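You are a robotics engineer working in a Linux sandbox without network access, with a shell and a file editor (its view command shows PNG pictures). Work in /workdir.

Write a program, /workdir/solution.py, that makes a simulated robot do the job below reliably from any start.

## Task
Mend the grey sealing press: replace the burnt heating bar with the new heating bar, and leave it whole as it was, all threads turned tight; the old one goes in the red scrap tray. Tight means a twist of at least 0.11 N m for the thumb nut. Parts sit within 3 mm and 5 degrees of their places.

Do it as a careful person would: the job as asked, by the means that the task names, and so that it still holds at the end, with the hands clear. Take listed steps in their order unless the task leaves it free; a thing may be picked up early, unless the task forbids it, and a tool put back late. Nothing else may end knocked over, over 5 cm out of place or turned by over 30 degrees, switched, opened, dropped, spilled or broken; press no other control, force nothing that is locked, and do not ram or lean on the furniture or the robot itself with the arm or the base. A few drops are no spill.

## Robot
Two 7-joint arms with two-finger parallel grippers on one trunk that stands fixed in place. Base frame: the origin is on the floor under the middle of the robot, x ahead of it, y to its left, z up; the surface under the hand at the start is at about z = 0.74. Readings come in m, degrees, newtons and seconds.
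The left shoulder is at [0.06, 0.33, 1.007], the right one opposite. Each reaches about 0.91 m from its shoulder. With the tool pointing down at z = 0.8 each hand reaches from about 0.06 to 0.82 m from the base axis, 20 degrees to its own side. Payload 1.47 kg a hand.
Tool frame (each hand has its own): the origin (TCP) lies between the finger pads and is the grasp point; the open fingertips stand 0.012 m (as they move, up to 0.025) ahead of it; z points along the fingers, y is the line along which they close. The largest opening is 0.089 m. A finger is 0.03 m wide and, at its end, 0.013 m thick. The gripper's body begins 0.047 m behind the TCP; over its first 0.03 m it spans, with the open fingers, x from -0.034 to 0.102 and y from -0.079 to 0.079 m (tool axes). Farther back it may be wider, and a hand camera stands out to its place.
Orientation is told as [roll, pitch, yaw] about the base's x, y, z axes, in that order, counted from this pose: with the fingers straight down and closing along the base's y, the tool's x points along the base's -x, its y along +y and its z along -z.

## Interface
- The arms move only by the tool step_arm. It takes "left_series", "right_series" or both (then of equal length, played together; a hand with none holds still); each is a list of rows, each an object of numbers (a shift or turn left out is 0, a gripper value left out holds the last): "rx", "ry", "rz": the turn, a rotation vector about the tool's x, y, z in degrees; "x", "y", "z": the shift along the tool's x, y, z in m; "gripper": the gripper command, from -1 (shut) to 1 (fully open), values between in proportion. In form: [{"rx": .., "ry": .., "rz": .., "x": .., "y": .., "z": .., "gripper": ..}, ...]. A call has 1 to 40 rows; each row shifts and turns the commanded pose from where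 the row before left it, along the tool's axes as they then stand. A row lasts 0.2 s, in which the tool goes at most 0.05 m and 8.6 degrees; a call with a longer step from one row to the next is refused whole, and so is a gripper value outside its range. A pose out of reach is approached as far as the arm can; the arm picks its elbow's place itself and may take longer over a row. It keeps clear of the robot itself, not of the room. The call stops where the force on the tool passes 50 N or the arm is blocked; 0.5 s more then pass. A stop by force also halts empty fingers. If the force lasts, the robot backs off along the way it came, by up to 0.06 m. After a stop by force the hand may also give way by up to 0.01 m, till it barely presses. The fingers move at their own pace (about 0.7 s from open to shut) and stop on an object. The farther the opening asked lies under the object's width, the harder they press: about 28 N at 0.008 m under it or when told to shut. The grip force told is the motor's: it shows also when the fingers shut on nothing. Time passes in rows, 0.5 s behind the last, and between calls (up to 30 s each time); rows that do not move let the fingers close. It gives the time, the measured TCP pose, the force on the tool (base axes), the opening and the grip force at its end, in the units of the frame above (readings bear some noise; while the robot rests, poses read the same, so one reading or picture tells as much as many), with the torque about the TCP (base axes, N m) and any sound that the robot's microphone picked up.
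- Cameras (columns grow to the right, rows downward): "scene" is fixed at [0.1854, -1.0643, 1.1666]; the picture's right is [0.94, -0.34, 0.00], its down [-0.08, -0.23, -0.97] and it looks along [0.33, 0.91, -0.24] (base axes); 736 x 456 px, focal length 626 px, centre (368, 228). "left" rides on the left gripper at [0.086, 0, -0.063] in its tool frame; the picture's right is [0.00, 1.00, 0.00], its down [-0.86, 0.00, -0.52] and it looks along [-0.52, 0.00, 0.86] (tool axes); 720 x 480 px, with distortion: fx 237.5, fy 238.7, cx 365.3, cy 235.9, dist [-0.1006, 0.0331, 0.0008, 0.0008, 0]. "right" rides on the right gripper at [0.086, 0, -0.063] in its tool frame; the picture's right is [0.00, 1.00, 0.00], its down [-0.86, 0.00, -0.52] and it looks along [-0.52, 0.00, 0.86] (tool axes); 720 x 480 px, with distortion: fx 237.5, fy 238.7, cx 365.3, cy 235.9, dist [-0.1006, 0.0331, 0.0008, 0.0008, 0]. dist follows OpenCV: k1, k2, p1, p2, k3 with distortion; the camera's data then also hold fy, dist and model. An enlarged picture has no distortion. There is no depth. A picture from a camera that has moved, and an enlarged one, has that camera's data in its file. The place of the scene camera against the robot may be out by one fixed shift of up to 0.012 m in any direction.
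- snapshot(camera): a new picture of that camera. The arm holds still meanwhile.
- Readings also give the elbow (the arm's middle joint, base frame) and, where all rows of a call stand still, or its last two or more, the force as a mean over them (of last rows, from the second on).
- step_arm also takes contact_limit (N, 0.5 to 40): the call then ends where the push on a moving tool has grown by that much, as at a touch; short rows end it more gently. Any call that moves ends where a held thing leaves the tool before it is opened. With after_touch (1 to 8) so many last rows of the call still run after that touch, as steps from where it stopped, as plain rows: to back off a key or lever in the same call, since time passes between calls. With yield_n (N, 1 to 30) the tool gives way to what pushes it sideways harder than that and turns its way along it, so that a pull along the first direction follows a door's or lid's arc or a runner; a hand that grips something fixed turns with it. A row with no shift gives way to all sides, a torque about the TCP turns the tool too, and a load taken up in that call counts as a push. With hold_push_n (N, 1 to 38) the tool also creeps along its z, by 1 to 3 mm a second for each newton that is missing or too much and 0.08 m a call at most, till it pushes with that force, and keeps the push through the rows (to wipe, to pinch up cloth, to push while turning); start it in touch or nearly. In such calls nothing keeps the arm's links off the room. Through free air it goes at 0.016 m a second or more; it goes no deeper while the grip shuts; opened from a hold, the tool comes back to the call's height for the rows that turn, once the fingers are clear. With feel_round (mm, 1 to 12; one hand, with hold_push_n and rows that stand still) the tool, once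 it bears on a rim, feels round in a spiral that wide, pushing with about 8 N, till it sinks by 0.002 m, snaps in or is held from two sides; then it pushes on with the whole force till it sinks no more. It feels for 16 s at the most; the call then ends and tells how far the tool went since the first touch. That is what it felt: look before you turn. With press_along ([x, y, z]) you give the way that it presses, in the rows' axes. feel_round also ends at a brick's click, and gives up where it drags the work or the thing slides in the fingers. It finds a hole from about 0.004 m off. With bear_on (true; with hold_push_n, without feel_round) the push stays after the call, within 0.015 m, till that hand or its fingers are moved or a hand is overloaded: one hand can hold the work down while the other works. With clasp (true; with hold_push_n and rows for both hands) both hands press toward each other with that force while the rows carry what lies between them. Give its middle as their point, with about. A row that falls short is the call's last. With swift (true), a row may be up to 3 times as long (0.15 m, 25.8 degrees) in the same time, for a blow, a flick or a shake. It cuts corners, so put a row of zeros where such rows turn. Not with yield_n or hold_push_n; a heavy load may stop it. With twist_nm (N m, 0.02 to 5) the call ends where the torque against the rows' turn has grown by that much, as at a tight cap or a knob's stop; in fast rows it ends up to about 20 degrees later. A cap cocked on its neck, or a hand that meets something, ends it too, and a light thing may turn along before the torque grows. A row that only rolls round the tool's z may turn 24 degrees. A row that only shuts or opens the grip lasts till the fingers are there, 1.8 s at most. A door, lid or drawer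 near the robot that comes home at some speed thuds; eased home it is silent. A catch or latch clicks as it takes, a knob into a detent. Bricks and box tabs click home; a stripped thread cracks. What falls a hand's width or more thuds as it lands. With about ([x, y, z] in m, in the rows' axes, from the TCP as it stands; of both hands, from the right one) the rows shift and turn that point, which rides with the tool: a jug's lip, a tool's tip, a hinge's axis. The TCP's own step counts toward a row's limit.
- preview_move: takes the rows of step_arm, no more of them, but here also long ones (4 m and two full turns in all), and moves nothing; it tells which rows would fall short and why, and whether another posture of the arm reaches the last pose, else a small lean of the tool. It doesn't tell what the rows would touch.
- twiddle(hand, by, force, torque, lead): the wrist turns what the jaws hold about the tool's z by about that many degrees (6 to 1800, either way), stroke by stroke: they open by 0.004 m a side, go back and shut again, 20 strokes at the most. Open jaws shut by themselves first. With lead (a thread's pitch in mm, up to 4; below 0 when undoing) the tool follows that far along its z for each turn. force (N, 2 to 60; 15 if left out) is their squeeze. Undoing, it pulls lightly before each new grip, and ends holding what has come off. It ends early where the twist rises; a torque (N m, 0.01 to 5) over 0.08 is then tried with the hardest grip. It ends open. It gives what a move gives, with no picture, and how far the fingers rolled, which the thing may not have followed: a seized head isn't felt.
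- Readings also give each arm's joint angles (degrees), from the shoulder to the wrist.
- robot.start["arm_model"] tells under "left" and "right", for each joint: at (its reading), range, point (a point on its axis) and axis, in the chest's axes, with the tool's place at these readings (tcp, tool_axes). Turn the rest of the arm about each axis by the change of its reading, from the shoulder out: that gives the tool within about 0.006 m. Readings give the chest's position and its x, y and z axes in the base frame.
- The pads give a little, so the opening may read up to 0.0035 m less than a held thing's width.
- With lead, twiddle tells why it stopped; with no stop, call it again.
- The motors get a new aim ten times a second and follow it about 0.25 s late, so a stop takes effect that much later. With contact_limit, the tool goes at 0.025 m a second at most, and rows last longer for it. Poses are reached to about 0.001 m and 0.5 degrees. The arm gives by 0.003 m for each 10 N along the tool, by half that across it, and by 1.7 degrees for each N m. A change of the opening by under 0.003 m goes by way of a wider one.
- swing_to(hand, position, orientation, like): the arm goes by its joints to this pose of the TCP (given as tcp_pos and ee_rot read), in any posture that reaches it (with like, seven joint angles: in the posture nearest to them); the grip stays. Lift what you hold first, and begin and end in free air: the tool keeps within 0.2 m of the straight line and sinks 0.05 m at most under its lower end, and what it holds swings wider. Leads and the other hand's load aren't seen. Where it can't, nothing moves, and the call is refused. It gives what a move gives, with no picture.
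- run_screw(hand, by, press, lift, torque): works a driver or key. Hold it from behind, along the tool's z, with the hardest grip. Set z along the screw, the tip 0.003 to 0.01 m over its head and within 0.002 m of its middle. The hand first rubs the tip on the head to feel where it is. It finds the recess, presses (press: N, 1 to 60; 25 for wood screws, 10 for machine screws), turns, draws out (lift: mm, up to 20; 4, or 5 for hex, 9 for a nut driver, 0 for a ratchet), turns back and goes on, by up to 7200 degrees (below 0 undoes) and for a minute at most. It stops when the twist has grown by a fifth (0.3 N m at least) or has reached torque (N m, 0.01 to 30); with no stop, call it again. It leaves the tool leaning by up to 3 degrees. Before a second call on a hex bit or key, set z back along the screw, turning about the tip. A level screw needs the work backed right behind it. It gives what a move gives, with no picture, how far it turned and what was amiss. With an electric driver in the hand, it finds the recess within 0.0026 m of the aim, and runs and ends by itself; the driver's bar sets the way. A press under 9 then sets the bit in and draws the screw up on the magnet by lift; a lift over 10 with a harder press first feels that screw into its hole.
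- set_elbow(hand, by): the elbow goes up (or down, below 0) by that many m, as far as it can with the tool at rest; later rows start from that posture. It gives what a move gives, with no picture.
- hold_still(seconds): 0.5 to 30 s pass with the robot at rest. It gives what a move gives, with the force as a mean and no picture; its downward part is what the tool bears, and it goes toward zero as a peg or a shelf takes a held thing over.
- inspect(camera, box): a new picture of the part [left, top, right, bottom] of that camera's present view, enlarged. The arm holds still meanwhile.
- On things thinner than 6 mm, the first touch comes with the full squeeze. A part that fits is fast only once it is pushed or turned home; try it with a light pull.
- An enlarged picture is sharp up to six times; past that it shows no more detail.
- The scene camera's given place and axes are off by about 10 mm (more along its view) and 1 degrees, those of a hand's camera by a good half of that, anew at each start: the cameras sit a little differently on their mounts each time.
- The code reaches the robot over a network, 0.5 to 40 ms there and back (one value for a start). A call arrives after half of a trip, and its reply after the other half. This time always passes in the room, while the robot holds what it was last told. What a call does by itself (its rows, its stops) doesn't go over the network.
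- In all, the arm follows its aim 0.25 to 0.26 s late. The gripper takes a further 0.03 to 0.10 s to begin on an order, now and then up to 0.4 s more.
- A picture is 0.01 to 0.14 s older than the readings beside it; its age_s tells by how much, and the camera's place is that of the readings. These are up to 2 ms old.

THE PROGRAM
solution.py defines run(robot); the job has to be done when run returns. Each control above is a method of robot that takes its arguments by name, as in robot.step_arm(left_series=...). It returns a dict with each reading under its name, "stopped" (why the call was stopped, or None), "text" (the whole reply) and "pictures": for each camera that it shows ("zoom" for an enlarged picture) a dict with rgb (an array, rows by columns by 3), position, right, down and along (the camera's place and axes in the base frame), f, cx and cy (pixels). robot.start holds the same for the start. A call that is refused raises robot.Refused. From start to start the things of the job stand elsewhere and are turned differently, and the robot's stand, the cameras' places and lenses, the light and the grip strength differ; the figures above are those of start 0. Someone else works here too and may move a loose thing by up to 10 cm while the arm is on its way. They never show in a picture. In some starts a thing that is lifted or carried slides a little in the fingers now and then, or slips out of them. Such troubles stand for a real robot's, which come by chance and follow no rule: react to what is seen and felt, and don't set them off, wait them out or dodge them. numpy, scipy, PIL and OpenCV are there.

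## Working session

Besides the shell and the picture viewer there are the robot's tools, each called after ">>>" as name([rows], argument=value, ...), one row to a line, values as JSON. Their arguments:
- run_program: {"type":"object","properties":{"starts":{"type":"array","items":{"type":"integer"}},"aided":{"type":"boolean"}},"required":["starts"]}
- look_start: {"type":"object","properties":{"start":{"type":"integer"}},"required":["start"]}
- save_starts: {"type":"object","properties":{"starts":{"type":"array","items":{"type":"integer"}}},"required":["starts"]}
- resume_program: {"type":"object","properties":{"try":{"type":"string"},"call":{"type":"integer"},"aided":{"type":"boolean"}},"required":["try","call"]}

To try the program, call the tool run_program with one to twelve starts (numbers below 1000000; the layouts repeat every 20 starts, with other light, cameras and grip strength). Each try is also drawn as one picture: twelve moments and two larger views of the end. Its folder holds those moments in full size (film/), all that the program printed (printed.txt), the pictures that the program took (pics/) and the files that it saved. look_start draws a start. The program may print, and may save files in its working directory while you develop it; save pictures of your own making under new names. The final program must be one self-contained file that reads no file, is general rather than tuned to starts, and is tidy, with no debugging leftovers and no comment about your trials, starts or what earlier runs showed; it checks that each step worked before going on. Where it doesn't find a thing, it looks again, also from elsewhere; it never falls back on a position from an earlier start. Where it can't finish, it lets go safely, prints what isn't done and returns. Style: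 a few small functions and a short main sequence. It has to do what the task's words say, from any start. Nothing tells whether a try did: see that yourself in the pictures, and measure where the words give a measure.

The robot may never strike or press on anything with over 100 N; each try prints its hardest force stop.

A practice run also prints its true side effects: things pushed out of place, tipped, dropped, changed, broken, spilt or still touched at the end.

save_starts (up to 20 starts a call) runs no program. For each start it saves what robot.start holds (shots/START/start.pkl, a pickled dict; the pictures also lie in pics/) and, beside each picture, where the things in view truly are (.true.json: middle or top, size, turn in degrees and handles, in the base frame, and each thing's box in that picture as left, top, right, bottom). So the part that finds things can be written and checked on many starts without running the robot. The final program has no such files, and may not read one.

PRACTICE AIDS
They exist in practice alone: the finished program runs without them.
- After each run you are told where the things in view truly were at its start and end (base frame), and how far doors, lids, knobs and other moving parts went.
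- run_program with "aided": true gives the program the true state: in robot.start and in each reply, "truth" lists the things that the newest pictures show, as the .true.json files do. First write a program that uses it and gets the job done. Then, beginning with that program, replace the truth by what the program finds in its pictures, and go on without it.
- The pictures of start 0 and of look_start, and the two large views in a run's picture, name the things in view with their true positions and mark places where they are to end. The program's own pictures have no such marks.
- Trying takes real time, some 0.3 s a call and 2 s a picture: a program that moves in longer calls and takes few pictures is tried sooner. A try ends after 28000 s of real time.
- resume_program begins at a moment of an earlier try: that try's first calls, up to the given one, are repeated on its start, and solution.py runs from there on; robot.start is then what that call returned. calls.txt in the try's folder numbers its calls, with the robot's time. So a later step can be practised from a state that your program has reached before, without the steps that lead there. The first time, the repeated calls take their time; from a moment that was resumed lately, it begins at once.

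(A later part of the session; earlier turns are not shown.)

```bash
cd /workdir; cat src/e_job.py
```

```text
# ---------------------------------------------------------------- the bench, and the room on it

TALL = TABLE + 0.1  # the height to allow for things that are not known
STATIONS = ((0.52, 0.2, 1.08, 0), (0.62, 0.17, 1.08, -90),  # where the left hand takes wide views; the right mirrors it
            (0.47, 0.12, 1.02, 0), (0.58, 0.26, 1.04, 0))


class Bench:
    """The two hands, and what is known of the things before them."""

    def __init__(self, robot):
        self.robot = robot
        self.hands = [Hand(robot, side) for side in ("left", "right")]
        self.press, self.tray = Part("press", NUTS, (BODY,)), Part("scrap tray", TRAY, (TABLE,))
        self.arm = Part("press arm", ARM, (BODY + ARM_SEAT, TABLE), self.press, pose(z=ARM_SEAT))
        self.nuts = [Part("thumb nut", NUT, (TABLE, BODY + NUT_LOOSE, BODY + NUT_TIGHT), self.press,
                          pose(x, 0, NUT_LOOSE)) for x in (-STUD, STUD)]
        self.cover = Part("cloth cover", COVER, (TABLE, BODY), self.press, pose())
        self.new_bar = Part("new heating bar", NEW_BAR, (TABLE + CARD[3], TABLE, BODY), self.press, pose())
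        self.old_bar = Part("burnt heating bar", OLD_BAR, (TABLE + TRAY_FLOOR[3], TABLE, BODY), self.tray,
                            pose(z=TRAY_FLOOR[3]))
        self.parts = [self.arm, *self.nuts, self.cover, self.new_bar, self.old_bar]
        self.views = {}
        self.grey = self.wood = self.bay = self.ground = None  # charts of the table

    def station(self, hand, number):
        x, y, z, yaw = STATIONS[number]
        return pose(x, y * hand.sign, z, yaw * hand.sign)

    def survey(self, number):
        """Wide views from both hands, kept until they are found to be out of date."""
        if number not in self.views:
            for hand in sorted(self.hands, key=lambda hand: hand.pose[2, 3]):
                hand.travel(self.station(hand, number))
                hand.rest()
            self.views[number] = [hand.view(WIDE_BOX) for hand in self.hands]
        return self.views[number]

    def make_way(self, hand):
        for other in self.hands:
            if other is not hand or (abs(hand.joints[2]) > 45 and not hand.part):
                other.withdraw()

    def chart_table(self):
        """Chart the bare table and the press's own bay, which ends at a yellow line; anything else may be tall."""
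        views, x, y = self.survey(0), GRID[..., 0], GRID[..., 1]
        self.grey, self.wood = bare_table(views)
        if self.grey.mean() < 0.05:
            raise Trouble("the cameras do not make out the bench")
        yellow = np.median(mean_shade("brass", views, GRID + UP * TABLE), axis=0) * (y[0] > 0)
        self.bay = y < y[0, yellow.argmax()]
        front, right = GRID[self.grey].min(axis=0)[:2]
        self.grey |= self.bay & (y > right) & (x > front + 0.015) & (x < self.press.frame[0, 3])
        flat = self.grey | self.wood | (x < front)
        for part, margin in ((self.press, 0.07), (self.tray, 0)):
            flat |= widened(covered(corners(part.frame, part.shape.extent)), margin) > 0
        self.ground = np.where(widened(flat, 0.02), TABLE, TALL)
        self.ground[covered(corners(self.new_bar.frame, CARD))] = TABLE + CARD[3]

    def lookalikes(self, part):
        """The frames of the other parts that might be taken for a part."""
        strips = (self.cover, self.new_bar, self.old_bar)
        if part in strips:
            return [other.frame for other in strips if other is not part and not other.aloft()]
        return [other.frame for other in self.nuts if other is not part and part in self.nuts]

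    def relief(self, without, unknown=TALL):
        """A chart of how high everything but one part stands."""
        chart = np.where(self.ground == TALL, unknown, self.ground)
        for extent in (TRAY.extent, TRAY_FLOOR):
            chart[covered(corners(self.tray.frame, extent))] = TABLE + extent[3]
        blocks = [(self.press.frame, extent) for extent in PRESS_BLOCKS]
        blocks += [(part.frame, part.shape.extent) for part in self.parts if part is not without]
        for frame, extent in blocks:
            chart = np.maximum(chart, covered(corners(frame, extent)) * (frame[2, 3] + extent[3]))
        return chart


def crowding(relief, frames, points):
    """How many of its points lie inside something, for a frame or for each in an array of frames."""
    points = points @ np.swapaxes(frames[..., :3, :3], -1, -2) + frames[..., None, :3, 3]
    return np.sum(read_off(relief, points) > points[..., 2] + 0.004, axis=-1)


def choose_parking(bench, part, start, hands):
    """A frame near a start where one of some hands can lay a part down, and it is easy to take up again."""
    shape, relief = part.shape, bench.relief(part)
    free = (relief == TABLE) & ((bench.grey | bench.wood) if part is bench.arm else widened(bench.grey, 0.006) > 0)
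    for other in bench.parts:
        if other is not part and other.parking is not None:
            free &= ~covered(corners(other.parking, other.shape.extent))
    room, underside = clearance(free), gripper_underside(shape.width + 0.02)
    needs = ((room - 0.004, np.vstack([shape.flanks(), underside[underside[:, 2] == -0.017]])),
             (clearance(relief < TABLE + 0.035) - 0.006, underside[np.abs(underside[:, 1]) == KNUCKLE]))
    at_hand, handy = (np.any([hand.span(GRID) < REACH - 0.02 for hand in group], axis=0)
                      for group in (hands, in_reach(bench.hands, part.seat())))
    allowed = at_hand & (widened(~bench.bay, 0.09) == 0) & (distances(carried(bench.press.frame, [FORK, 0, 0])) > 0.13)
    x, front = GRID[..., 0], GRID[bench.grey][:, 0].min()
    cost = distances(start[:, 3]) + 8 * np.maximum(x - 0.62, 0) + 4 * np.maximum(front + 0.1 - x, 0) + 2 * ~handy

    def score(yaw):
        turn = pose(yaw=yaw)
        spares = np.array([spare for chart, points in needs for spare in shifted(chart, carried(turn, points))])
        twist = max(abs(hand.wind(turn) - hand.wind(start)) for hand in hands)
        merit = 15 * np.minimum(spares.min(axis=0), 0.025) - np.sum(spares < 0, axis=0) - cost - (twist / 400) ** 2
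        return np.where(allowed & free, merit, -np.inf)

    merit, frame = best_frame(score, range(0, 360, 5), TABLE)
    if merit == -np.inf:
        raise Trouble(f"there is no room to lay the {part.name} down")
    return frame


def in_reach(hands, frame):
    """The hands that reach a frame with ease, or else the nearest."""
    return [hand for hand in hands if hand.reach(frame) < REACH] or [min(hands, key=lambda hand: hand.reach(frame))]


# ---------------------------------------------------------------- finding things

LOOSE = (0.01, 0.01, 0.003, 1, 1, 5)  # by how much a part may be off from a guess, in m and degrees
FLAT = (0.01, 0.01, 0, 0, 0, 5)
IN_FINGERS = (0.001, 0.0005, 0.006, 0.3, 0.3, 0.5)
FALLEN_LEVELS = (TABLE, TABLE + 0.012, TABLE + 0.03, BODY, BODY + 0.012)


def odds(bench, part, z, barred):
    """A chart that favours places near a part's last one, and rules out those where it can't be."""
    chart = -sum(distances(frame[:, 3]) < 0.02 for frame in barred if abs(frame[2, 3] - z) < 0.02)
    if part.frame is None:
        return chart
    if part.support:
        buried = -widened(-bench.relief(part), CELL) > z + 0.008
        afloat = widened(bench.relief(part, TABLE), part.shape.extent[1] / 2) < z - 0.02
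        taken = sum(distances(frame[:, 3]) < 0.016 + part.shape.extent[1] / 4 for frame in bench.lookalikes(part))
        chart = chart - (buried | afloat) - taken
    return chart - np.interp(distances(part.frame[:, 3]), (0, 0.11, 0.22, 1), (0, 0.04, 0.28, 0.5))


def candidates(bench, part, views, fallen, barred):
    """For each way in which a part may stand or lie, its best score and place in wide views."""
    for lie in part.shape.lies if fallen else [None]:
        for z in FALLEN_LEVELS if fallen else part.levels[:1] if part.frame is None else part.levels:
            marks, contrast = (lie.marks, lie.contrast) if lie else (part.shape.marks, 1)
            yield *search(marks, part.shape.period, views, z, odds(bench, part, z, barred), contrast), lie


def likeliest(bench, part, views, fallen):
    """The two frames at which wide views show a part best, upright or fallen, each with its lie."""
    barred = []
    for _ in range(2):
        score, frame, lie = max(candidates(bench, part, views, fallen, barred), key=lambda candidate: candidate[0])
        if score < 0.15:
            break
        if part.frame is not None:
            frame = min((frame @ turn for turn in part.shape.turns()), key=lambda f: abs(between(part.frame, f)[5]))
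        yield frame, lie
        barred.append(frame)


def sightings(bench, part):
    """Where something like a part stands, lies or leans, as seen from one station after another."""
    for number in range(len(STATIONS)):
        views = bench.survey(number)
        yield from likeliest(bench, part, views, False)
        if part.support and part.frame is not None:
            yield from likeliest(bench, part, views, True)
            yield from ((frame, part.shape.lies[0]) for frame, _ in likeliest(bench, part, views, False))
    raise Trouble(f"the {part.name} is not to be found")


def grasp_for(hands, shape, *frames):
    """The hand that gets at a part most easily at all of these frames, and its upright pose for the first of them."""
    def grasps(hand, frame):
        return sorted((levelled(frame) @ turn @ pose(z=shape.grip) for turn in shape.turns()), key=hand.strain)

    hand = min(hands, key=lambda hand: max(hand.strain(grasps(hand, frame)[0]) for frame in frames))
    return hand, grasps(hand, frames[0])[0]


def viewpoints(hand, shape, frame, height):
    """Poses for looking along a part: from the nearer side, from above and from the farther side."""
    grasp = grasp_for([hand], shape, frame)[1]
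    above = hand.nearest(pose(*grasp[:2, 3], height, yaw_of(grasp)) @ pose(shape.sights[0][0] + 0.056))
    near, far = sorted((above @ pose(y=side * 0.06) for side in (-1, 1)), key=hand.reach)
    return hand.nearest(near), above, hand.nearest(far)


def look(bench, hand, shape, frame, sights, places):
    bench.make_way(hand)
    views = []
    for viewpoint in places:
        hand.travel(viewpoint)
        views += hand.close_views(shape, frame, sights)
    return views


def inspect(bench, hand, part, guess):
    """The exact frame of a part that stands upright near a guess, or None."""
    shape = part.shape
    views = look(bench, hand, shape, guess, shape.sights, viewpoints(hand, shape, guess, TRAVEL)[:2])
    frame = best_fit(shape.outlines, views, guess, FLAT if part is bench.press else LOOSE)
    level = pose(*frame[:2, 3], min(part.levels, key=lambda z: abs(z - frame[2, 3])), yaw_of(frame))
    if shape.misfit(frame, level) < 0.002:
        frame = fit(shape.outlines, views, level, FLAT, 0.002)
    if shape is NUT and roughness(views, frame @ pose(z=shape.extent[3]), 0.007) > 0.05:  # only its top is plain
        return None
    return frame if frame[2, 3] > TABLE - 0.004 and agreement(shape.outlines, frame, views) > shape.trust else None


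def peer(bench, hand, part, guess):
    """The frame and the lie of a part that lies anyhow near a guess; the lie is None where it isn't there."""
    shape, spine, relief = part.shape, part.shape.spine(), -widened(-bench.relief(part, TABLE), CELL)
    places = viewpoints(hand, shape, guess, TRAVEL + 0.03)
    views = look(bench, hand, shape, guess, [(0, shape.extent[1] + 0.03)], places)
    best = 0.75, guess, None
    for lie, yaw in itertools.product(shape.lies, (0, 180)):
        score, frame = home_in(lie.marks, views, guess @ pose(yaw=yaw), -spine[0, 0])
        gaps = carried(frame, spine)[:, 2] - read_off(relief, carried(frame, spine))
        if score / lie.contrast > best[0] and np.mean(gaps < -0.008) < 0.6:
            frame = pose(z=-gaps.min() * (0 < gaps.min() < 0.016)) @ frame  # it must rest on something
            best = score / lie.contrast, frame if shape is not NUT else levelled(frame), lie
    return best[1:]


def locate(bench, part, hands, *goals):
    """Find a part where it was last seen, or else anywhere; returns the hand that found it."""
    bench.views.clear()
    for guess, lie in itertools.chain([(part.frame, part.lie)], part.raked, sightings(bench, part)):
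        hand = grasp_for(hands, part.shape, guess, *goals)[0]
        if lie or hand.reach(guess) > REACH:
            hand = grasp_for(bench.hands, part.shape, guess)[0]
        if lie:
            guess, lie = peer(bench, hand, part, guess)
            if not lie:
                continue
        frame = inspect(bench, hand, part, guess)
        if any(part.shape.misfit(guess if frame is None else frame, other) < 0.009 + part.shape.extent[1] / 4
               for other in bench.lookalikes(part)):
            continue
        if frame is not None:
            if part is not bench.press or part.shape.misfit(frame, part.frame) > part.shape.play:
                part.frame, part.lie = frame, None
            return hand
        if lie:
            part.frame, part.lie = guess, lie
            return hand


# ---------------------------------------------------------------- picking up and putting down

def close_in(hand, grasp, slack):
    """Go the last way to a grasp, by touch; the fingers may come to rest a little short of it."""
    if hand.slide(grasp, pace=0.004, contact_limit=6):
        if between(grasp, hand.pose)[2] > slack:
            raise Trouble("the fingers met something on their way")
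        hand.go(hand.aim @ pose(z=0.002))


def reach_down(hand, grasp, opening):
    hand.travel(grasp)
    hand.grip(opening)
    hand.go(pose(z=0.025) @ grasp, pace=0.01, contact_limit=10)
    hand.settle(pose(z=0.025) @ grasp, 0.001)
    close_in(hand, grasp, 0.005)


def lift(hand):
    hand.go(pose(z=0.02) @ hand.aim, pace=0.003, contact_limit=14)


def let_go(hand):
    hand.part = None
    if hand.width < OPEN - 0.005:
        hand.grip(min(OPEN, max(hand.width + 0.012, 0.025)))
    hand.rise()
    hand.grip(OPEN)


def pick(bench, hand, part, grasp):
    """Take a part from where it was just seen, and lift it off its seat."""
    bench.make_way(hand)
    if part in bench.nuts and not part.lie and any(apart(part.frame, nut.seat()) < 0.005 for nut in bench.nuts):
        unscrew(hand, part)
        hand.hold(part, hand.aim @ pose(z=BODY + NUT_LOOSE - NUT_GRIP))
    else:
        part.tried, part.raked = (*part.tried, grasp), ()
        reach_down(hand, grasp, part.opening())
        hand.shut_on(part)
        hand.hold(part, part.frame)
    lift(hand)
    part.tried = ()


def carry(bench, hand, target):
    """Take the held part to above a pose of the hand, no higher than it needs to clear what lies on the way."""
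    path = [hand.aim]
    for station in hand.route(target):
        path += stages(path[-1], station, 0.02, 7)
    shape, relief = hand.part.shape, widened(bench.relief(hand.part), 0.026)
< truncated lines 303-330 >
...4)
    if seated and shape is not ARM and hand.pose[2, 3] > target[2, 3] + 0.002:
        hand.play([np.zeros(6)] * 3, hold_push_n=4, feel_round=4)
    if seated and (not touched or hand.pose[2, 3] > target[2, 3] + (0.008 if shape is ARM else 0.003)):
        raise Trouble(f"the {part.name} does not go down into its place")
    part.frame = goal
    let_go(hand)


def lay_down(bench, hand):
    """Lay the held part on free table nearby; a part that is only to wait may wait there."""
    place = choose_parking(bench, hand.part, levelled(hand.aim @ hand.held), [hand])
    if hand.part.parking is not None:
        hand.part.parking = place
    put(bench, hand, place)


# ---------------------------------------------------------------- the thumb nuts

STROKE, STROKE_RISE = 130, 0.00029  # degrees, and what the thread gives for them
NUT_GRIP = BODY + 0.0395  # the TCP's height at a nut on its stud: the fingertips just clear the cover


def stroke_ends(hand, nut):
    """The hand's poses at a nut on its stud, turned fully clockwise and fully anticlockwise."""
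    return [pose(*nut.frame[:2, 3], NUT_GRIP, 75 * hand.sign + way * STROKE / 2) for way in (-1, 1)]


def grip_nut(hand, nut, at):
    if hand.width < 0.028:
        hand.grip(0.031)
    hand.go(at, roll=19)
    hand.shut_on(nut)


def comes_free(hand):
    """Pull lightly on what is gripped."""
    here = hand.aim
    hand.play([np.r_[0.002 * UP, 0, 0, 0]] * 2 + [np.zeros(6)] * 3)
    if hand.force[2] > -2.5 and hand.pose[2, 3] > here[2, 3] + 0.002:
        return True
    hand.go(here)
    return False


def unscrew(hand, nut):
    """Turn a nut till it is off its thread, and keep hold of it."""
    start, end = stroke_ends(hand, nut)
    reach_down(hand, start, 0.035)
    hand.settle(start)
    for count in range(30):
        grip_nut(hand, nut, start)
        hand.go(end, roll=15)
        if nut.frame[2, 3] + (count + 3) * STROKE_RISE > BODY + NUT_LOOSE and comes_free(hand):
            return
    raise Trouble("the thumb nut does not come off")


def screw_down(bench, hand, nut):
    """Run a nut down its stud, tighten it, and check that it bears the twist and sits low."""
    end, start = stroke_ends(hand, nut)
    reach_down(hand, pose(z=0.003) @ start, 0.035)
    hand.settle(pose(z=0.003) @ start)
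    for count in range(30):
        rise, push = (0.003, 0.0015) if count < 3 else (0, 0)  # a push starts the thread
        grip_nut(hand, nut, pose(z=rise) @ start)
        if push:
            hand.go(pose(z=rise - push) @ start)
        if hand.slide(pose(z=rise - push) @ end, roll=12, twist_nm=0.12):
            break
    for _ in range(4):
        grip_nut(hand, nut, start)
        stopped = hand.slide(start @ pose(yaw=-60), roll=2, twist_nm=0.19)
        if tight := stopped and abs(between(start, hand.pose)[5]) < np.radians(20):
            break
    let_go(hand)
    locate(bench, nut, [hand])
    if not tight or nut.frame[2, 3] > BODY + NUT_TIGHT + 0.002:
        raise Trouble("the thumb nut is not tight")


# ---------------------------------------------------------------- parts that have fallen

MEETING = pose(0.42, 0, 0.94)  # where the hands pass a part to each other
STAND_OFF = pose(z=0.18)
NUT_MIDDLE = 0.008


def holds(part):
    """The poses of a hand that takes a part, in the part's frame, each with its drawback."""
    if part.shape is not NUT:
        rises = (0, 0.006, 0.012) if part.shape is ARM else (0,)
        yaws = range(0, 360, 180 if part.lie else part.shape.period)
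        return [(pose(along, 0, part.shape.grip + rise, yaw), 3 * abs(along) + 4 * rise)
                for along, rise, yaw in itertools.product((0, -0.02, 0.02, -0.04, 0.04), rises, yaws)]
    on_side = part.lie is not None and part.lie.roll == 90
    leans, offsets = (-20, -10, 0) if part.lie else (0,), (0, -0.006, 0.006, -0.011, 0.011)
    return [(pose(z=NUT_MIDDLE, yaw=yaw) @ leaning(pitch=lean) @ pose(offset, 0, NUT.grip - NUT_MIDDLE),
             on_side * abs(yaw) / 60 + lean / 100 + 80 * abs(offset))
            for yaw, lean, offset in itertools.product(range(-180, 180, 15), leans, offsets)]


def best_hold(hands, part, frame, relief):
    """The best way to take a part at a frame: how cramped it is, its drawback, the hand and its pose."""
    underside = gripper_underside(part.opening())
    ways = []
    for hold, drawback in holds(part):
        at = frame @ hold
        cramped = crowding(relief, at, underside) + 4 * part.repeats(at)
        ways += [(cramped + 100 * (not hand.reaches(at)), drawback + hand.strain(at), hand, at) for hand in hands]
    return min(ways, key=lambda way: way[:2])


def touches(part, pull):
    """Poses of a hand, in a part's frame, from which to shift it by a pull, each with the fingers' opening."""
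    back, front, _, height = part.shape.extent
    if part.shape is not ARM:  # drawn by its top
        yaws = range(0, 360, 30) if part.shape is NUT else (-90, 90)
        return [(pose(z=TIP + height - 0.005, yaw=yaw) @ pose(back), 0) for yaw in yaws for back in (-0.006, -0.012)]
    tugs = [(pose(x, 0, ARM.grip, yaw), part.opening()) for x in (back + 0.035, front - 0.025) for yaw in (0, 180)]
    behind = back - 0.025 if pull[0] > 0 else front + 0.025
    return tugs + [(pose(behind, 0, TIP + 0.016, yaw), 0) for yaw in (-90, 90) if abs(pull[1]) < 1e-6]


def plan_stroke(bench, part, relief):
    """The stroke that is likeliest to bring a part into the open: the hand, its opening, its first and last pose."""
    frame, spine = levelled(part.frame), part.shape.spine()
    wider, off_table = widened(relief, part.shape.extent[2] - 0.004), clearance(bench.grey | bench.wood) < 0.02
    grasps, fingers = np.array([hold for hold, _ in holds(part)]), gripper_underside(part.opening())
    plans = []
    for pull in np.vstack([ring(0, length, 0, 16) for length in (0.015, 0.03, 0.05, 0.08, 0.12, 0.17)]):
        path = np.array([frame, *stages(frame, frame @ pose(*pull), 0.004, 1)])
        crossings = crowding(relief, path @ np.linalg.inv(frame) @ part.frame, spine)
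        trouble = (0.03 * crowding(wider, path, spine).sum() + 2 * np.maximum(crossings - crossings[0], 0).sum()
                   + sum(min(crowding(chart, path[-1] @ grasps, fingers).min(), 8) for chart in (relief, wider))
                   + 20 * abs(np.linalg.norm(pull) - 0.03) + 100 * read_off(off_table, path[-1, :3, 3]))
        for touch, opening in touches(part, pull):
            way, underside = path @ touch, gripper_underside(opening)
            blocked = 4 * crowding(relief, way, underside).max() + 0.2 * crowding(wider, way, underside).max()
            plans += [(trouble + blocked + 4 * part.repeats(way[0]) + 10 * max(map(hand.strain, way[[0, -1]])),
                       hand, opening, way[0], way[-1]) for hand in bench.hands]
    return min(plans, key=lambda plan: plan[0])[1:]


def rake(bench, part, relief):
    """Shift a part out of a tight corner."""
    hand, opening, start, end = plan_stroke(bench, part, relief)
    part.tried, part.raked = (*part.tried, start), ((part.frame, part.lie),)
    bench.make_way(hand)
    hand.travel(start)
    hand.grip(opening)
    hand.go(pose(z=0.035) @ start, pace=0.01, contact_limit=6)
    if hand.slide(start if part.shape is ARM else pose(z=-0.006) @ start, pace=0.002, contact_limit=3):
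        hand.go(pose(z=0.002 if part.shape is ARM else -0.002) @ hand.aim)
    hand.grip(0)
    hand.slide(pose(*end[:2, 3], hand.aim[2, 3], yaw_of(end)), pace=0.004, contact_limit=10)
    part.frame = pose(*(hand.pose - start)[:2, 3]) @ part.frame
    hand.aim = hand.pose
    hand.grip(opening)
    hand.rise()
    hand.grip(OPEN)


def present(giver):
    """Hold a long part that lies on its side or back with its top toward the other hand; returns its frame there."""
    shape = giver.part.shape
    if abs(giver.width - shape.width) < 0.0025:
        roll, upright = 180, pose(z=shape.extent[3]) @ leaning(roll=180)
    else:
        roll = -90 if giver.part.lie.roll < 0 else 90
        upright = pose(z=shape.width / 2) @ leaning(roll=roll) @ pose(z=-giver.width / 2)
    facing = pose(yaw=180 * ((giver.held @ upright)[1, 2] * giver.sign > -0.5))
    giver.travel(MEETING @ facing)
    giver.go(MEETING @ leaning(roll=-giver.sign * abs(roll) / 2) @ facing)
    return giver.aim @ giver.held @ upright


def back_off(hand):
    hand.part = None
    hand.grip(min(OPEN, hand.width + 0.02))
    hand.go(hand.aim @ STAND_OFF, levelled(hand.aim @ STAND_OFF))
    hand.grip(OPEN)
    hand.withdraw()


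def hand_over(bench, giver):
    """Pass a fallen part to the other hand, which takes it from its top; returns that hand."""
    part, taker = giver.part, next(hand for hand in bench.hands if hand is not giver)
    frame = present(giver)
    along = between(frame, giver.aim)[0]
    grasp = frame @ pose(along + (0.05 if along < 0.01 else -0.05), 0, part.shape.grip, 180 * (frame[0, 0] > 0))
    taker.travel(levelled(grasp @ STAND_OFF))
    taker.grip(part.shape.width + 0.03)
    taker.go(grasp @ STAND_OFF, grasp @ pose(z=0.05))
    part.lie = None
    try:
        close_in(taker, grasp, 0.008)
        taker.shut_on(part)
        taker.hold(part, frame)
    finally:
        keeper, other = (taker, giver) if taker.part else (giver, taker)
        back_off(other)
        keeper.go(levelled(keeper.aim))
    return taker


def lay_aside(bench, hand, part):
    """Lay the held part on free table; one that has fallen is turned toward upright on the way."""
    if part.lie and part.shape is NUT:
        lean = -np.degrees(np.arcsin(hand.aim[2, 0]))
        middle = carried(hand.held, NUT_MIDDLE * UP)
        hand.held = pose(*middle) @ leaning(pitch=-min(lean + 70, 60)) @ pose(z=-NUT_MIDDLE)
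    elif part.lie and part is not bench.old_bar and part.frame[2, 2] > 0.997 and part.frame[2, 3] < TABLE + 0.015:
        hand = hand_over(bench, hand)
    lay_down(bench, hand)


# ---------------------------------------------------------------- the job

ATTEMPTS, SHIFTS = 8, 8


def move(bench, part):
    """Bring a part to its goal, from wherever and however it lies; returns the hand that saw it there."""
    support = part.support if part.parking is None else None
    seated = support is bench.press
    within = 0.028 if not seated else 0.003 if part is bench.arm else 0.007
    for _ in range(SHIFTS):
        hand = locate(bench, part, bench.hands, part.goal())
        upright = not part.lie or support is bench.tray
        down = not support or carried(part.frame, part.shape.spine())[:, 2].max() < part.seat()[2, 3] + within / 3
        if upright and down and part.shape.misfit(part.frame, part.goal()) < within:
            return hand
        if upright and support and not (seated and part.aloft()):
            locate(bench, support, [hand])
            hand = locate(bench, part, bench.hands, part.goal())
        shift(bench, hand, part, seated)
    raise Trouble(f"the {part.name} is not in its place")


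def shift(bench, hand, part, seated):
    """Take a part to its goal where that can be done in one go, or else to where it is easier to take."""
    relief = widened(bench.relief(part), CELL)
    cramped, _, _, grasp = best_hold([hand], part, part.frame, relief)
    direct = (not part.lie or part is bench.old_bar) and not (seated and part.aloft())
    if direct and (part.aloft() or not cramped) and hand.reaches(part.frame) and hand.reaches(part.goal()):
        pick(bench, hand, part, grasp)
        put(bench, hand, part.goal(), seated)
        return
    cramped, _, hand, grasp = best_hold(bench.hands, part, part.frame, relief)
    stuck = any(apart(frame, part.frame) < 0.005 for frame, _ in part.raked)
    if cramped and not stuck and not part.aloft():
        rake(bench, part, relief)
    else:
        pick(bench, hand, part, grasp)
        lay_aside(bench, hand, part)


def empty_hands(bench):
    """Take the fingers off the work, and lay aside what a hand still holds."""
    for hand in sorted(bench.hands, key=lambda hand: hand.part is not None):
        if hand.part:
            bench.make_way(hand)
            lift(hand)
            lay_down(bench, hand)
        let_go(hand)


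def persist(step, bench, *arguments):
    """Do a step, starting it afresh where it goes wrong."""
    for attempt in range(ATTEMPTS):
        try:
            if attempt:
                empty_hands(bench)
            return step(bench, *arguments)
        except (Trouble, bench.robot.Refused) as trouble:
            if attempt == ATTEMPTS - 1:
                raise
            print(f"{trouble}; trying again")


def note_press(bench):
    """Note where the parts are that are still on the press."""
    for nut in bench.nuts:
        nut.frame = nut.seat() @ pose(z=NUT_TIGHT - NUT_LOOSE)
    bench.cover.frame = bench.old_bar.frame = bench.press.frame


def plan_parking(bench, parts):
    for part in parts:
        part.parking = choose_parking(bench, part, part.frame, in_reach(bench.hands, part.frame))


def look_round(bench):
    """Calibrate the cameras, find the press, the new bar and the tray, and plan where to lay parts down."""
    for hand in bench.hands:
        hand.calibrate(bench.station(hand, 0))
    bench.views.clear()
    for part in (bench.arm, bench.new_bar, bench.tray):
        part.frame = None
        part.frame = next(sightings(bench, part))[0]
    bench.press.frame = bench.arm.frame @ pose(z=-ARM_SEAT)
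    note_press(bench)
    bench.chart_table()
    plan_parking(bench, [bench.cover, bench.arm])


def look_again(bench):
    """With the arm off, measure where the press stands, and plan where to lay the other parts."""
    for part in (bench.tray, bench.press):
        locate(bench, part, bench.hands)
    note_press(bench)
    plan_parking(bench, [bench.cover, *bench.nuts])


def refit(bench, part, landmarks):
    """Put a part on the press, whose place is told by what is uppermost on it by then."""
    part.parking, bench.press.shape = None, landmarks
    hand = move(bench, part)
    if part.shape is NUT:
        screw_down(bench, hand, part)


def mend(bench):
    persist(look_round, bench)
    persist(move, bench, bench.arm)
    persist(look_again, bench)
    for part in (*bench.nuts, bench.cover, bench.old_bar):
        persist(move, bench, part)
    persist(refit, bench, bench.new_bar, PINS)
    persist(refit, bench, bench.cover, NEW_BAR)
    for nut in bench.nuts:
        persist(refit, bench, nut, COVER)
    persist(refit, bench, bench.arm, NUTS)


def clear_hands(bench):
    empty_hands(bench)
    for hand in bench.hands:
        hand.withdraw()


def run(robot):
    bench = Bench(robot)
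    try:
        mend(bench)
        print("The press is mended, and the burnt bar is in the scrap tray.")
    except (Trouble, robot.Refused) as trouble:
        print(f"The press is not mended: {trouble}.")
    try:
        persist(clear_hands, bench)
    except (Trouble, robot.Refused) as trouble:
        print(f"The hands are not clear: {trouble}.")
```

```bash
cd /workdir; sed -n 296,336p src/e_job.py; cat dev/hook.py; cat mk.sh xmk.sh ev.sh lg.sh; cat dev/x10.py
```

```text
def carry(bench, hand, target):
    """Take the held part to above a pose of the hand, no higher than it needs to clear what lies on the way."""
    path = [hand.aim]
    for station in hand.route(target):
        path += stages(path[-1], station, 0.02, 7)
    shape, relief = hand.part.shape, widened(bench.relief(hand.part), 0.026)
    lowest = np.vstack([carried(hand.held, shape.spine() - 0.12 * shape.extent[1] * UP), gripper_underside(0)])
    rises = [np.max(read_off(relief, points) - points[:, 2]) + 0.014 for points in (carried(at, lowest) for at in path)]
    heights = np.pad([at[2, 3] + rise for at, rise in zip(path, rises)], 1, "edge")
    heights = np.max([heights[:-2], heights[1:-1], heights[2:]], axis=0)
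    hand.go(*(pose(z=z - at[2, 3]) @ at for at, z in zip(path, heights)), pace=0.025)


def put(bench, hand, goal, seated=False):
    """Lower the held part to a frame, by sight and then by touch, and let go of it there."""
    part, shape, relief = hand.part, hand.part.shape, widened(bench.relief(hand.part), 0.01)

    def trouble(frame):
        at = frame @ np.linalg.inv(hand.held)
        return (hand.strain(at) + abs(hand.wind(at) - hand.wind(hand.aim)) / 3000
                + 0.02 * crowding(relief, at, gripper_underside(hand.width)))

    goal = min((goal @ turn for turn in shape.turns()), key=trouble)
    clear = pose(z=0.035 if shape is ARM else 0.02)
    carry(bench, hand, goal @ np.linalg.inv(hand.held))
    hand.go(clear @ goal @ np.linalg.inv(hand.held), pace=0.01, contact_limit=6)
    if seated:
        views = hand.close_views(shape, hand.pose @ hand.held, shape.sights)
        frame = best_fit(shape.outlines, views, hand.pose @ hand.held, IN_FINGERS)
        if agreement(shape.outlines, frame, views) > 0.6:
            hand.held = np.linalg.inv(hand.pose) @ frame
        hand.settle(clear @ goal @ np.linalg.inv(hand.held))
    target = goal @ np.linalg.inv(hand.held)
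    touched = hand.slide(pose(z=-0.012) @ target, pace=0.002, contact_limit=4)
    if seated and shape is not ARM and hand.pose[2, 3] > target[2, 3] + 0.002:
        hand.play([np.zeros(6)] * 3, hold_push_n=4, feel_round=4)
    if seated and (not touched or hand.pose[2, 3] > target[2, 3] + (0.008 if shape is ARM else 0.003)):
        raise Trouble(f"the {part.name} does not go down into its place")
    part.frame = goal
    let_go(hand)


# ---- dev hook
import pickle, builtins, traceback
_log = open('log.txt', 'w')
def log(*a): builtins.print(*a, file=_log, flush=True)
def print(*a): log('PRINT', *a); builtins.print(f"[#{Spy.me.n}]", *a)
np.set_printoptions(precision=4, suppress=True, linewidth=200)
CAP = 1300
class Spy:
    def __init__(s, robot): Spy.me = s; s.robot, s.start, s.Refused, s.n, s.pics, s.last, s.tag, s.truth, s.fits = robot, robot.start, robot.Refused, 0, [], robot.start, '', {}, []; s.drop, s.drops = False, 0; s.rng = np.random.default_rng(int(robot.start['pictures'].get('left', {'rgb': np.zeros(1)})['rgb'].sum()))
    def __getattr__(s, name):
        def call(**k):
            if s.n > CAP: raise RuntimeError('call cap')
            if s.drop and name == 'step_arm':
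                s.drop = False; key = next(a for a in k if 'series' in a); rows = [dict(r) for r in k[key][:s.rng.integers(len(k[key])) + 1]]
                rows[-1]['gripper'] = 2 * (s.last[key[:-7] + '_gripper_width'] + 0.008) / OPEN - 1
                s.n += 1; s.robot.step_arm(**{key: rows}); k = {key: [{'gripper': -1}]}; print('INJECTED DROP after row', len(rows))
            s.n += 1; r = getattr(s.robot, name)(**k)
            if 'time_s' in r: s.last = r
            if r.get('truth'): s.truth = r['truth']
            if name == 'inspect':
                r['pictures']['zoom']['idx'] = len(s.pics); pic = dict(r['pictures']['zoom']); pic.pop('rgb'); side = k['camera']
                s.pics.append(dict(pic, n=s.n, tag=s.tag, side=side, box=k['box'], p=s.last.get(side + '_tcp_pos'), rot=s.last.get(side + '_ee_rot'), w=s.last.get(side + '_gripper_width'), truth=r.get('truth')))
            elif name == 'swing_to': log(f"  #{s.n} SWING {k['hand']}", r[k['hand'] + '_joint angles'], r[k['hand'] + '_tcp_pos'])
            elif name == 'step_arm':
                side = 'left' if 'left_series' in k else 'right'; g = lambda n: np.array(r[side + '_' + n]); rows = k[side + '_series']
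                opt = {a: b for a, b in k.items() if 'series' not in a}
                extra = [l[:160] for l in r['text'].split('\n') if not l.startswith(('left_', 'right_', 'chest', 'time', 'stopped')) and 'joints allow' not in l]
                log(f"  #{s.n} t={r['time_s']} {side[0]} {len(rows)}{' g' if 'gripper' in rows[0] else ''} {opt or ''} p={g('tcp_pos')} r={g('ee_rot')} F={g('contact_force')} Tz={g('torque')[2]} w={g('gripper_width')} q={g('joint angles')[:3]} {'STOP ' + r['stopped'][:90] if r['stopped'] else ''} {extra or ''}")
            return r
        return call
def _fmt(f): return f"{(f[:3, 3] * 1000).round(1)} {Rotation.from_matrix(f[:3, :3]).as_euler('xyz', degrees=True).round(1)}"
_view_init = View.__init__
def _vi(self, picture, camera, tint): _view_init(self, picture, camera, tint); self.idx, self.tint, self.hidden = picture['idx'], tint, []
View.__init__ = _vi
_hide = View.hide
def _hd(self, points): _hide(self, points); self.hidden.append(points)
View.hide = _hd
_fit = fit
def fit(outlines, views, start, freedom, reach):
    frame = _fit(outlines, views, start, freedom, reach); s = Spy.me
    name = next((k for k, v in globals().items() if isinstance(v, Shape) and v.outlines is outlines), 'FINGERS')
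    want = dict(ARM='cloth cover|press arm', COVER='cloth cover', NEW_BAR='new heating bar', OLD_BAR='burnt heating bar', NUT='thumb nut', TRAY='red scrap tray', PINS='grey press body', NUTS='thumb nut').get(name, '').split('|')
    tr = [t for t in s.truth if t['name'] in want and 'centre' in t]
    log(f"FIT {len(s.fits)} {name} {'hand' if freedom is IN_FINGERS else 'flat' if freedom is FLAT else 'loose'} {_fmt(frame)} moved {(between(start, frame)[:3] * 1000).round(1)} agree {[round(float(agreement([o], frame, views)), 2) for o in outlines]}", [(t['centre'], t['yaw'], t['tilt']) for t in tr])
    s.fits.append(dict(name=name, start=start, frame=frame, freedom=freedom, n=s.n, views=[(v.idx, v.camera, v.tint, v.hidden) for v in views], truth=s.truth))
    return frame
def _name_of(marks):
    for k, v in globals().items():
        if isinstance(v, Shape):
            if v.marks is marks: return k
            for l in v.lies:
                if l.marks is marks: return f'{k}/{l.roll}'
_cands = candidates
def candidates(bench, part, views, fallen, barred):
    r = list(_cands(bench, part, views, fallen, barred))
    log('SEARCH', part.name, [v.idx for v in views], ' | '.join('%.2f %s %s %d' % (s, l and l.roll, (f[:3, 3] * 1000).round().astype(int), yaw_of(f)) for s, f, l in sorted(r, key=lambda c: -c[0])[:3]))
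    return r
_home = home_in
def home_in(marks, views, guess, overhang):
    r = _home(marks, views, guess, overhang); s = Spy.me
    log('HOME', _name_of(marks), '%.2f' % r[0], _fmt(r[1]), [v.idx for v in views])
    s.fits.append(dict(name='HOME ' + _name_of(marks), start=guess, frame=r[1], freedom=None, n=s.n, views=[(v.idx, v.camera, v.tint, v.hidden) for v in views], truth=s.truth))
    return r
def _truth_of(part):
    want = part.name.replace('scrap tray', 'red scrap tray')
    return [(t['centre'], t['yaw'], t['tilt']) for t in Spy.me.truth if t['name'] == want and 'centre' in t]
def _wrap(name):
    f = globals()[name]
    def g(*a, **k):
        log(f"STEP {name} #{Spy.me.n} t={Spy.me.last['time_s']}", [(x.name + (f' lie {x.lie.roll}' if x.lie else '') + ('' if x.frame is None else ' ' + _fmt(x.frame))) if isinstance(x, Part) else x.side if isinstance(x, Hand) else _fmt(x) for x in a if isinstance(x, (Part, Hand)) or (isinstance(x, np.ndarray) and x.shape == (4, 4))])
        r = f(*a, **k)
        if name == 'peer': log('PEER', _fmt(r[0]), r[1] and r[1].roll, _truth_of(a[2]))
        if name == 'choose_parking': log('PARK', _fmt(r))
        return r
    globals()[name] = g
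for _n in ('move', 'put', 'pick', 'screw_down', 'peer', 'rake', 'hand_over', 'lay_aside', 'choose_parking'): _wrap(_n)
_plan = plan_parking
def plan_parking(bench, parts):
    pickle.dump(dict(grey=bench.grey, wood=bench.wood, bay=bench.bay, ground=bench.ground, frames=[p.frame for p in (bench.press, bench.tray, *bench.parts)]), open('chart.pkl', 'wb'))
    _plan(bench, parts)
DROP = {'press arm': 0.6, 'cloth cover': 0.5, 'new heating bar': 0.6, 'burnt heating bar': 0.0, 'thumb nut': 0.0}
_carry, _seen = carry, set()
def carry(bench, hand, target):
    s = Spy.me; key = (id(hand.part), hand.part.parking is None)
    if key not in _seen and s.rng.random() < DROP.get(hand.part.name, 0): s.drop = True
    _seen.add(key)
    try: _carry(bench, hand, target)
    finally: s.drop = False
_run = run
def run(robot):
    s = Spy(robot)
    if not all(k in s.start.get('pictures', {}) for k in ('left', 'right')):
        s.start = dict(s.start, pictures={k: robot.snapshot(camera=k)['pictures'][k] for k in ('left', 'right')})
    try: _run(s)
    except Exception: log(traceback.format_exc()); raise
    finally: pickle.dump(s.pics, open('pics.pkl', 'wb')); pickle.dump(s.fits, open('fits.pkl', 'wb'))
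#!/bin/bash
cd /workdir; cat src/[a-z]_*.py > solution.py; [ "$1" = final ] || cat dev/hook.py >> solution.py; python -m pyflakes solution.py 2>/dev/null; python -m py_compile solution.py && wc -l solution.py; rm -rf __pycache__
#!/bin/bash
# xmk.sh dev/exp.py : src + hook + experiment (defines mend)
cd /workdir; cat src/[a-z]_*.py dev/hook.py "$@" > solution.py; python -m pyflakes solution.py 2>/dev/null | grep -v redefinition; python -m py_compile solution.py && wc -l solution.py; rm -rf __pycache__
#!/bin/bash
# ev.sh run from to [width]: events only
./lg.sh $1 $2 $3 ${4:-200} | grep -v '^ #[0-9]* t=' | grep -v "SWING\|^FIT [0-9]* [A-Z_]* flat\|STEP empty\|STEP choose" | sed -e 's/^FIT [0-9]* //; s/moved \[[^]]*\] //; s/press arm/arm/g; s/thumb nut/nut/g; s/heating bar/bar/g; s/cloth cover/cover/g; s/\[-*0\. -*0\. /[/g'
#!/bin/bash
# lg.sh run from to
awk -v a=$2 -v b=$3 '{ if (match($0,/^  #[0-9]+/)) n=substr($0,4,RLENGTH-3)+0; if (n>=a && n<=b) print }' /workdir/runs/$1/log.txt | sed -e "s/contact_limit/cl/; s/stopped in row/row/; s/the force on the tool changed by as much as was asked.*/force/; s/  */ /g; s/\[ /[/g; s/ \]/]/g" | cut -c1-${4:-210}

DROP = {'burnt heating bar': 1.0, 'new heating bar': 1.0, 'cloth cover': 0.8}
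CAP = 1400
```

```bash
cd /workdir; ls runs | tail -20; ./ev.sh 036_start290 700 1000 200 | head -120
```

```text
033_start255
033_start256
033_start257
034_start253
035_start264
035_start268
035_start270
035_start272
035_start273
035_start275
035_start276
035_start277
036_start281
036_start283
036_start284
036_start288
036_start290
036_start296
036_start297
036_start299
SEARCH press [147, 148] 0.89 None [546 -26 792] 92
SEARCH press [147, 148] 0.82 None [546 -60 792] 92
SEARCH press [157, 158] 0.86 None [546 -26 792] 92
SEARCH press [157, 158] 0.79 None [546 -58 792] 92
SEARCH press [167, 168] 0.91 None [546 -26 792] 92
SEARCH press [167, 168] 0.82 None [548 -60 792] 92
SEARCH press [177, 178] 0.90 None [546 -28 792] 92
SEARCH press [177, 178] 0.82 None [546 -54 792] 92
PRINT the press is not to be found; trying again
STEP move #801 t=1052.8 ['nut [617.1 -222.2 740.] [-10.]']
NUT loose [616.9 -222.1 740.4] [-0.5 0.2 -10.] agree [0.86] [([0.617, -0.222, 0.748], -35.0, 0), ([0.548, -0.146, 0.803], -112.0, 0)]
NUT loose [616.9 -222.1 740.4] [-0.5 0.2 -10.] agree [0.86] [([0.617, -0.222, 0.748], -35.0, 0), ([0.548, -0.146, 0.803], -112.0, 0)]
NUT loose [616.9 -222.1 740.4] [-0.4 0.1 -10.] agree [0.86] [([0.617, -0.222, 0.748], -35.0, 0), ([0.548, -0.146, 0.803], -112.0, 0)]
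SEARCH press [193, 194] 0.88 None [546 -28 792] 92
SEARCH press [193, 194] 0.82 None [546 -60 792] 92
SEARCH press [203, 204] 0.86 None [546 -26 792] 92
SEARCH press [203, 204] 0.79 None [546 -58 792] 92
SEARCH press [213, 214] 0.91 None [546 -26 792] 92
SEARCH press [213, 214] 0.82 None [546 -60 792] 92
SEARCH press [223, 224] 0.91 None [546 -28 792] 92
SEARCH press [223, 224] 0.82 None [546 -54 792] 92
PRINT the press is not to be found; trying again
STEP move #909 t=1178.6 ['nut [617. -222. 740.] [-10.]']
NUT loose [616.6 -222. 741.] [-0.6 0.2 -10.] agree [0.89] [([0.617, -0.222, 0.748], -35.0, 0), ([0.548, -0.146, 0.803], -112.0, 0)]
NUT loose [616.6 -222. 741.] [-0.6 0.2 -10.] agree [0.89] [([0.617, -0.222, 0.748], -35.0, 0), ([0.548, -0.146, 0.803], -112.0, 0)]
NUT loose [616.6 -222. 741.] [-0.6 0.2 -10.] agree [0.89] [([0.617, -0.222, 0.748], -35.0, 0), ([0.548, -0.146, 0.803], -112.0, 0)]
SEARCH press [239, 240] 0.89 None [546 -26 792] 92
SEARCH press [239, 240] 0.82 None [546 -60 792] 92
SEARCH press [249, 250] 0.86 None [546 -26 792] 92
SEARCH press [249, 250] 0.79 None [546 -58 792] 92
SEARCH press [259, 260] 0.91 None [546 -26 792] 92
SEARCH press [259, 260] 0.82 None [546 -60 792] 92
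SEARCH press [269, 270] 0.90 None [546 -28 792] 92
```

```bash
cd /workdir; ./lg.sh 036_start290 560 740 230 | grep -v '^ #[0-9]* t=' | grep -v SWING | head -80
```

```text
FIT 127 NUT loose [543.7 -227.5 740.4] [-0.4 -0.2 -60.] moved [0.1 -0.1 0.4] agree [0.91] [([0.617, -0.222, 0.748], -35.0, 0), ([0.544, -0.228, 0.748], -84.0, 0)]
FIT 128 NUT loose [543.7 -227.5 740.4] [-0.4 -0.2 -60.] moved [0.1 -0.1 0.4] agree [0.89] [([0.617, -0.222, 0.748], -35.0, 0), ([0.544, -0.228, 0.748], -84.0, 0)]
FIT 129 NUT loose [543.7 -227.5 740.4] [-0.4 -0.2 -60.] moved [0.1 -0.1 0.4] agree [0.91] [([0.617, -0.222, 0.748], -35.0, 0), ([0.544, -0.228, 0.748], -84.0, 0)]
FIT 130 NUT flat [543.8 -227.5 740.] [-0. -0. -60.] moved [0. 0.1 0.] agree [0.91] [([0.617, -0.222, 0.748], -35.0, 0), ([0.544, -0.228, 0.748], -84.0, 0)]
FIT 131 COVER flat [545.7 -29. 792.] [-0. -0. 91.7] moved [0.4 -0.7 -0.] agree [1.0, 1.0] [([0.546, -0.029, 0.798], -88.0, 0)]
FIT 132 COVER flat [545.7 -29. 792.] [-0. -0. 91.7] moved [0.4 -0.7 -0.] agree [1.0, 1.0] [([0.546, -0.029, 0.798], -88.0, 0)]
FIT 133 COVER flat [545.7 -29. 792.] [-0. -0. 91.7] moved [0.4 -0.7 -0.] agree [1.0, 1.0] [([0.546, -0.029, 0.798], -88.0, 0)]
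FIT 134 COVER flat [545.7 -29. 792.] [-0. -0. 91.7] moved [-0. -0. -0.] agree [1.0, 1.0] [([0.546, -0.029, 0.798], -88.0, 0)]
FIT 135 NUT loose [543.8 -227.6 739.8] [-0.4 -0.4 -60.] moved [0.1 -0.1 -0.2] agree [0.88] [([0.617, -0.222, 0.748], -35.0, 0), ([0.544, -0.228, 0.748], -84.0, 0)]
FIT 136 NUT loose [543.8 -227.6 739.8] [-0.4 -0.4 -60.] moved [0.1 -0.1 -0.2] agree [0.88] [([0.617, -0.222, 0.748], -35.0, 0), ([0.544, -0.228, 0.748], -84.0, 0)]
FIT 137 NUT loose [543.8 -227.6 739.8] [-0.4 -0.4 -60.] moved [0.1 -0.1 -0.2] agree [0.88] [([0.617, -0.222, 0.748], -35.0, 0), ([0.544, -0.228, 0.748], -84.0, 0)]
FIT 138 NUT flat [543.8 -227.4 740.] [-0. -0. -60.] moved [-0.2 0.1 -0.] agree [0.88] [([0.617, -0.222, 0.748], -35.0, 0), ([0.544, -0.228, 0.748], -84.0, 0)]
STEP pick #578 t=744.1 ['right', 'thumb nut [543.8 -227.4 740.] [-0. -0. -60.]', '[543.8 -227.4 771.5] [-0. -0. -75.]']
STEP put #585 t=756.5 ['right', '[548.3 -145.3 800.] [-0. -0. 91.6]']
FIT 139 NUT hand [548.2 -145.4 818.6] [0. 0.1 -58.6] moved [0.2 -0.1 -0.4] agree [1.0] [([0.617, -0.222, 0.748], -35.0, 0), ([0.548, -0.145, 0.827], -83.0, 0)]
FIT 140 NUT hand [548.2 -145.4 818.6] [0. 0.1 -58.6] moved [0.2 -0.1 -0.4] agree [1.0] [([0.617, -0.222, 0.748], -35.0, 0), ([0.548, -0.145, 0.827], -83.0, 0)]
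FIT 141 NUT hand [548.2 -145.4 818.6] [0. 0.1 -58.6] moved [0.2 -0.1 -0.4] agree [1.0] [([0.617, -0.222, 0.748], -35.0, 0), ([0.548, -0.145, 0.827], -83.0, 0)]
FIT 142 NUT loose [547.8 -145.1 799.8] [-0.1 -0.3 -58.4] moved [-0.4 -0.3 -0.2] agree [0.92] [([0.617, -0.222, 0.748], -35.0, 0), ([0.548, -0.145, 0.808], -83.0, 0)]
FIT 143 NUT loose [547.8 -145.1 799.8] [-0.1 -0.3 -58.4] moved [-0.4 -0.3 -0.2] agree [0.92] [([0.617, -0.222, 0.748], -35.0, 0), ([0.548, -0.145, 0.808], -83.0, 0)]
FIT 144 NUT loose [547.8 -145.1 799.8] [-0.1 -0.3 -58.4] moved [-0.4 -0.3 -0.2] agree [0.92] [([0.617, -0.222, 0.748], -35.0, 0), ([0.548, -0.145, 0.808], -83.0, 0)]
FIT 145 NUT flat [547.8 -145. 800.] [-0. -0. -58.4] moved [-0.1 -0. -0.] agree [0.94] [([0.617, -0.222, 0.748], -35.0, 0), ([0.548, -0.145, 0.808], -83.0, 0)]
STEP screw_down #600 t=771.5 ['right', 'thumb nut [547.8 -145. 800.] [-0. -0. -58.4]']
FIT 146 NUT loose [547.8 -145.3 795.4] [-0.3 -0.1 -58.4] moved [0.3 -0.2 -4.6] agree [0.94] [([0.617, -0.222, 0.748], -35.0, 0), ([0.548, -0.146, 0.803], -112.0, 0)]
FIT 147 NUT loose [547.8 -145.3 795.4] [-0.3 -0.1 -58.4] moved [0.3 -0.2 -4.6] agree [0.92] [([0.617, -0.222, 0.748], -35.0, 0), ([0.548, -0.146, 0.803], -112.0, 0)]
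FIT 148 NUT loose [547.8 -145.3 795.4] [-0.3 -0.1 -58.4] moved [0.3 -0.2 -4.6] agree [0.92] [([0.617, -0.222, 0.748], -35.0, 0), ([0.548, -0.146, 0.803], -112.0, 0)]
FIT 149 NUT flat [547.9 -145.4 795.] [-0. -0. -58.4] moved [0.1 0.1 0.] agree [0.94] [([0.617, -0.222, 0.748], -35.0, 0), ([0.548, -0.146, 0.803], -112.0, 0)]
STEP move #693 t=927.1 ['thumb nut [617. -221.9 740.] [-0. 0. -10.]']
FIT 150 NUT loose [616.9 -222.1 741.3] [-0.5 -0.1 -10.] moved [-0.1 -0.2 1.3] agree [0.88] [([0.617, -0.222, 0.748], -35.0, 0), ([0.548, -0.146, 0.803], -112.0, 0)]
FIT 151 NUT loose [616.9 -222.1 741.3] [-0.5 -0.1 -10.] moved [-0.1 -0.2 1.3] agree [0.88] [([0.617, -0.222, 0.748], -35.0, 0), ([0.548, -0.146, 0.803], -112.0, 0)]
FIT 152 NUT loose [616.9 -222.1 741.3] [-0.5 -0.1 -10.] moved [-0.1 -0.2 1.3] agree [0.88] [([0.617, -0.222, 0.748], -35.0, 0), ([0.548, -0.146, 0.803], -112.0, 0)]
FIT 153 NUT flat [617.1 -222.2 740.] [-0. -0. -10.] moved [0.2 -0.1 0.] agree [0.89] [([0.617, -0.222, 0.748], -35.0, 0), ([0.548, -0.146, 0.803], -112.0, 0)]
FIT 154 COVER flat [545.5 -29.8 792.] [-0. -0. 91.6] moved [-0.4 -0.4 -0.] agree [1.0, 0.72] [([0.546, -0.03, 0.798], -88.0, 0)]
FIT 155 COVER flat [545.5 -29.8 792.] [-0. -0. 91.6] moved [-0.4 -0.4 -0.] agree [1.0, 0.72] [([0.546, -0.03, 0.798], -88.0, 0)]
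FIT 156 COVER flat [545.5 -29.8 792.] [-0. -0. 91.6] moved [-0.5 -0.4 -0.] agree [1.0, 0.72] [([0.546, -0.03, 0.798], -88.0, 0)]
FIT 157 COVER flat [545.5 -29.8 792.] [-0. -0. 91.6] moved [-0. 0. -0.] agree [1.0, 0.72] [([0.546, -0.03, 0.798], -88.0, 0)]
SEARCH press [147, 148] 0.89 None [546 -26 792] 92
FIT 158 COVER flat [545.5 -29.7 792.] [-0. 0. 91.6] moved [-3.7 0.7 0.] agree [1.0, 0.71] [([0.546, -0.03, 0.798], -88.0, 0)]
FIT 159 COVER flat [545.5 -29.7 792.] [-0. 0. 91.6] moved [-3.7 0.7 0.] agree [1.0, 0.71] [([0.546, -0.03, 0.798], -88.0, 0)]
FIT 160 COVER flat [545.5 -29.7 792.] [-0. 0. 91.6] moved [-3.7 0.7 0.] agree [1.0, 0.71] [([0.546, -0.03, 0.798], -88.0, 0)]
FIT 161 COVER flat [545.5 -29.7 792.] [-0. 0. 91.6] moved [-0. 0. 0.] agree [1.0, 0.71] [([0.546, -0.03, 0.798], -88.0, 0)]
SEARCH press [147, 148] 0.82 None [546 -60 792] 92
FIT 162 COVER flat [546.6 -67. 792.] [-0. 0. 91.5] moved [-7.1 -0.3 -0.] agree [0.82, 0.34] [([0.546, -0.03, 0.798], -88.0, 0)]
FIT 163 COVER flat [546.6 -67. 792.] [-0. 0. 91.5] moved [-7.1 -0.3 -0.] agree [0.82, 0.34] [([0.546, -0.03, 0.798], -88.0, 0)]
FIT 164 COVER flat [546.6 -67. 792.] [-0. 0. 91.5] moved [-7.1 -0.3 -0.] agree [0.82, 0.34] [([0.546, -0.03, 0.798], -88.0, 0)]
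FIT 165 COVER flat [546.6 -67. 792.] [-0. 0. 91.5] moved [-0. -0. -0.] agree [0.82, 0.34] [([0.546, -0.03, 0.798], -88.0, 0)]
SEARCH press [157, 158] 0.86 None [546 -26 792] 92
```

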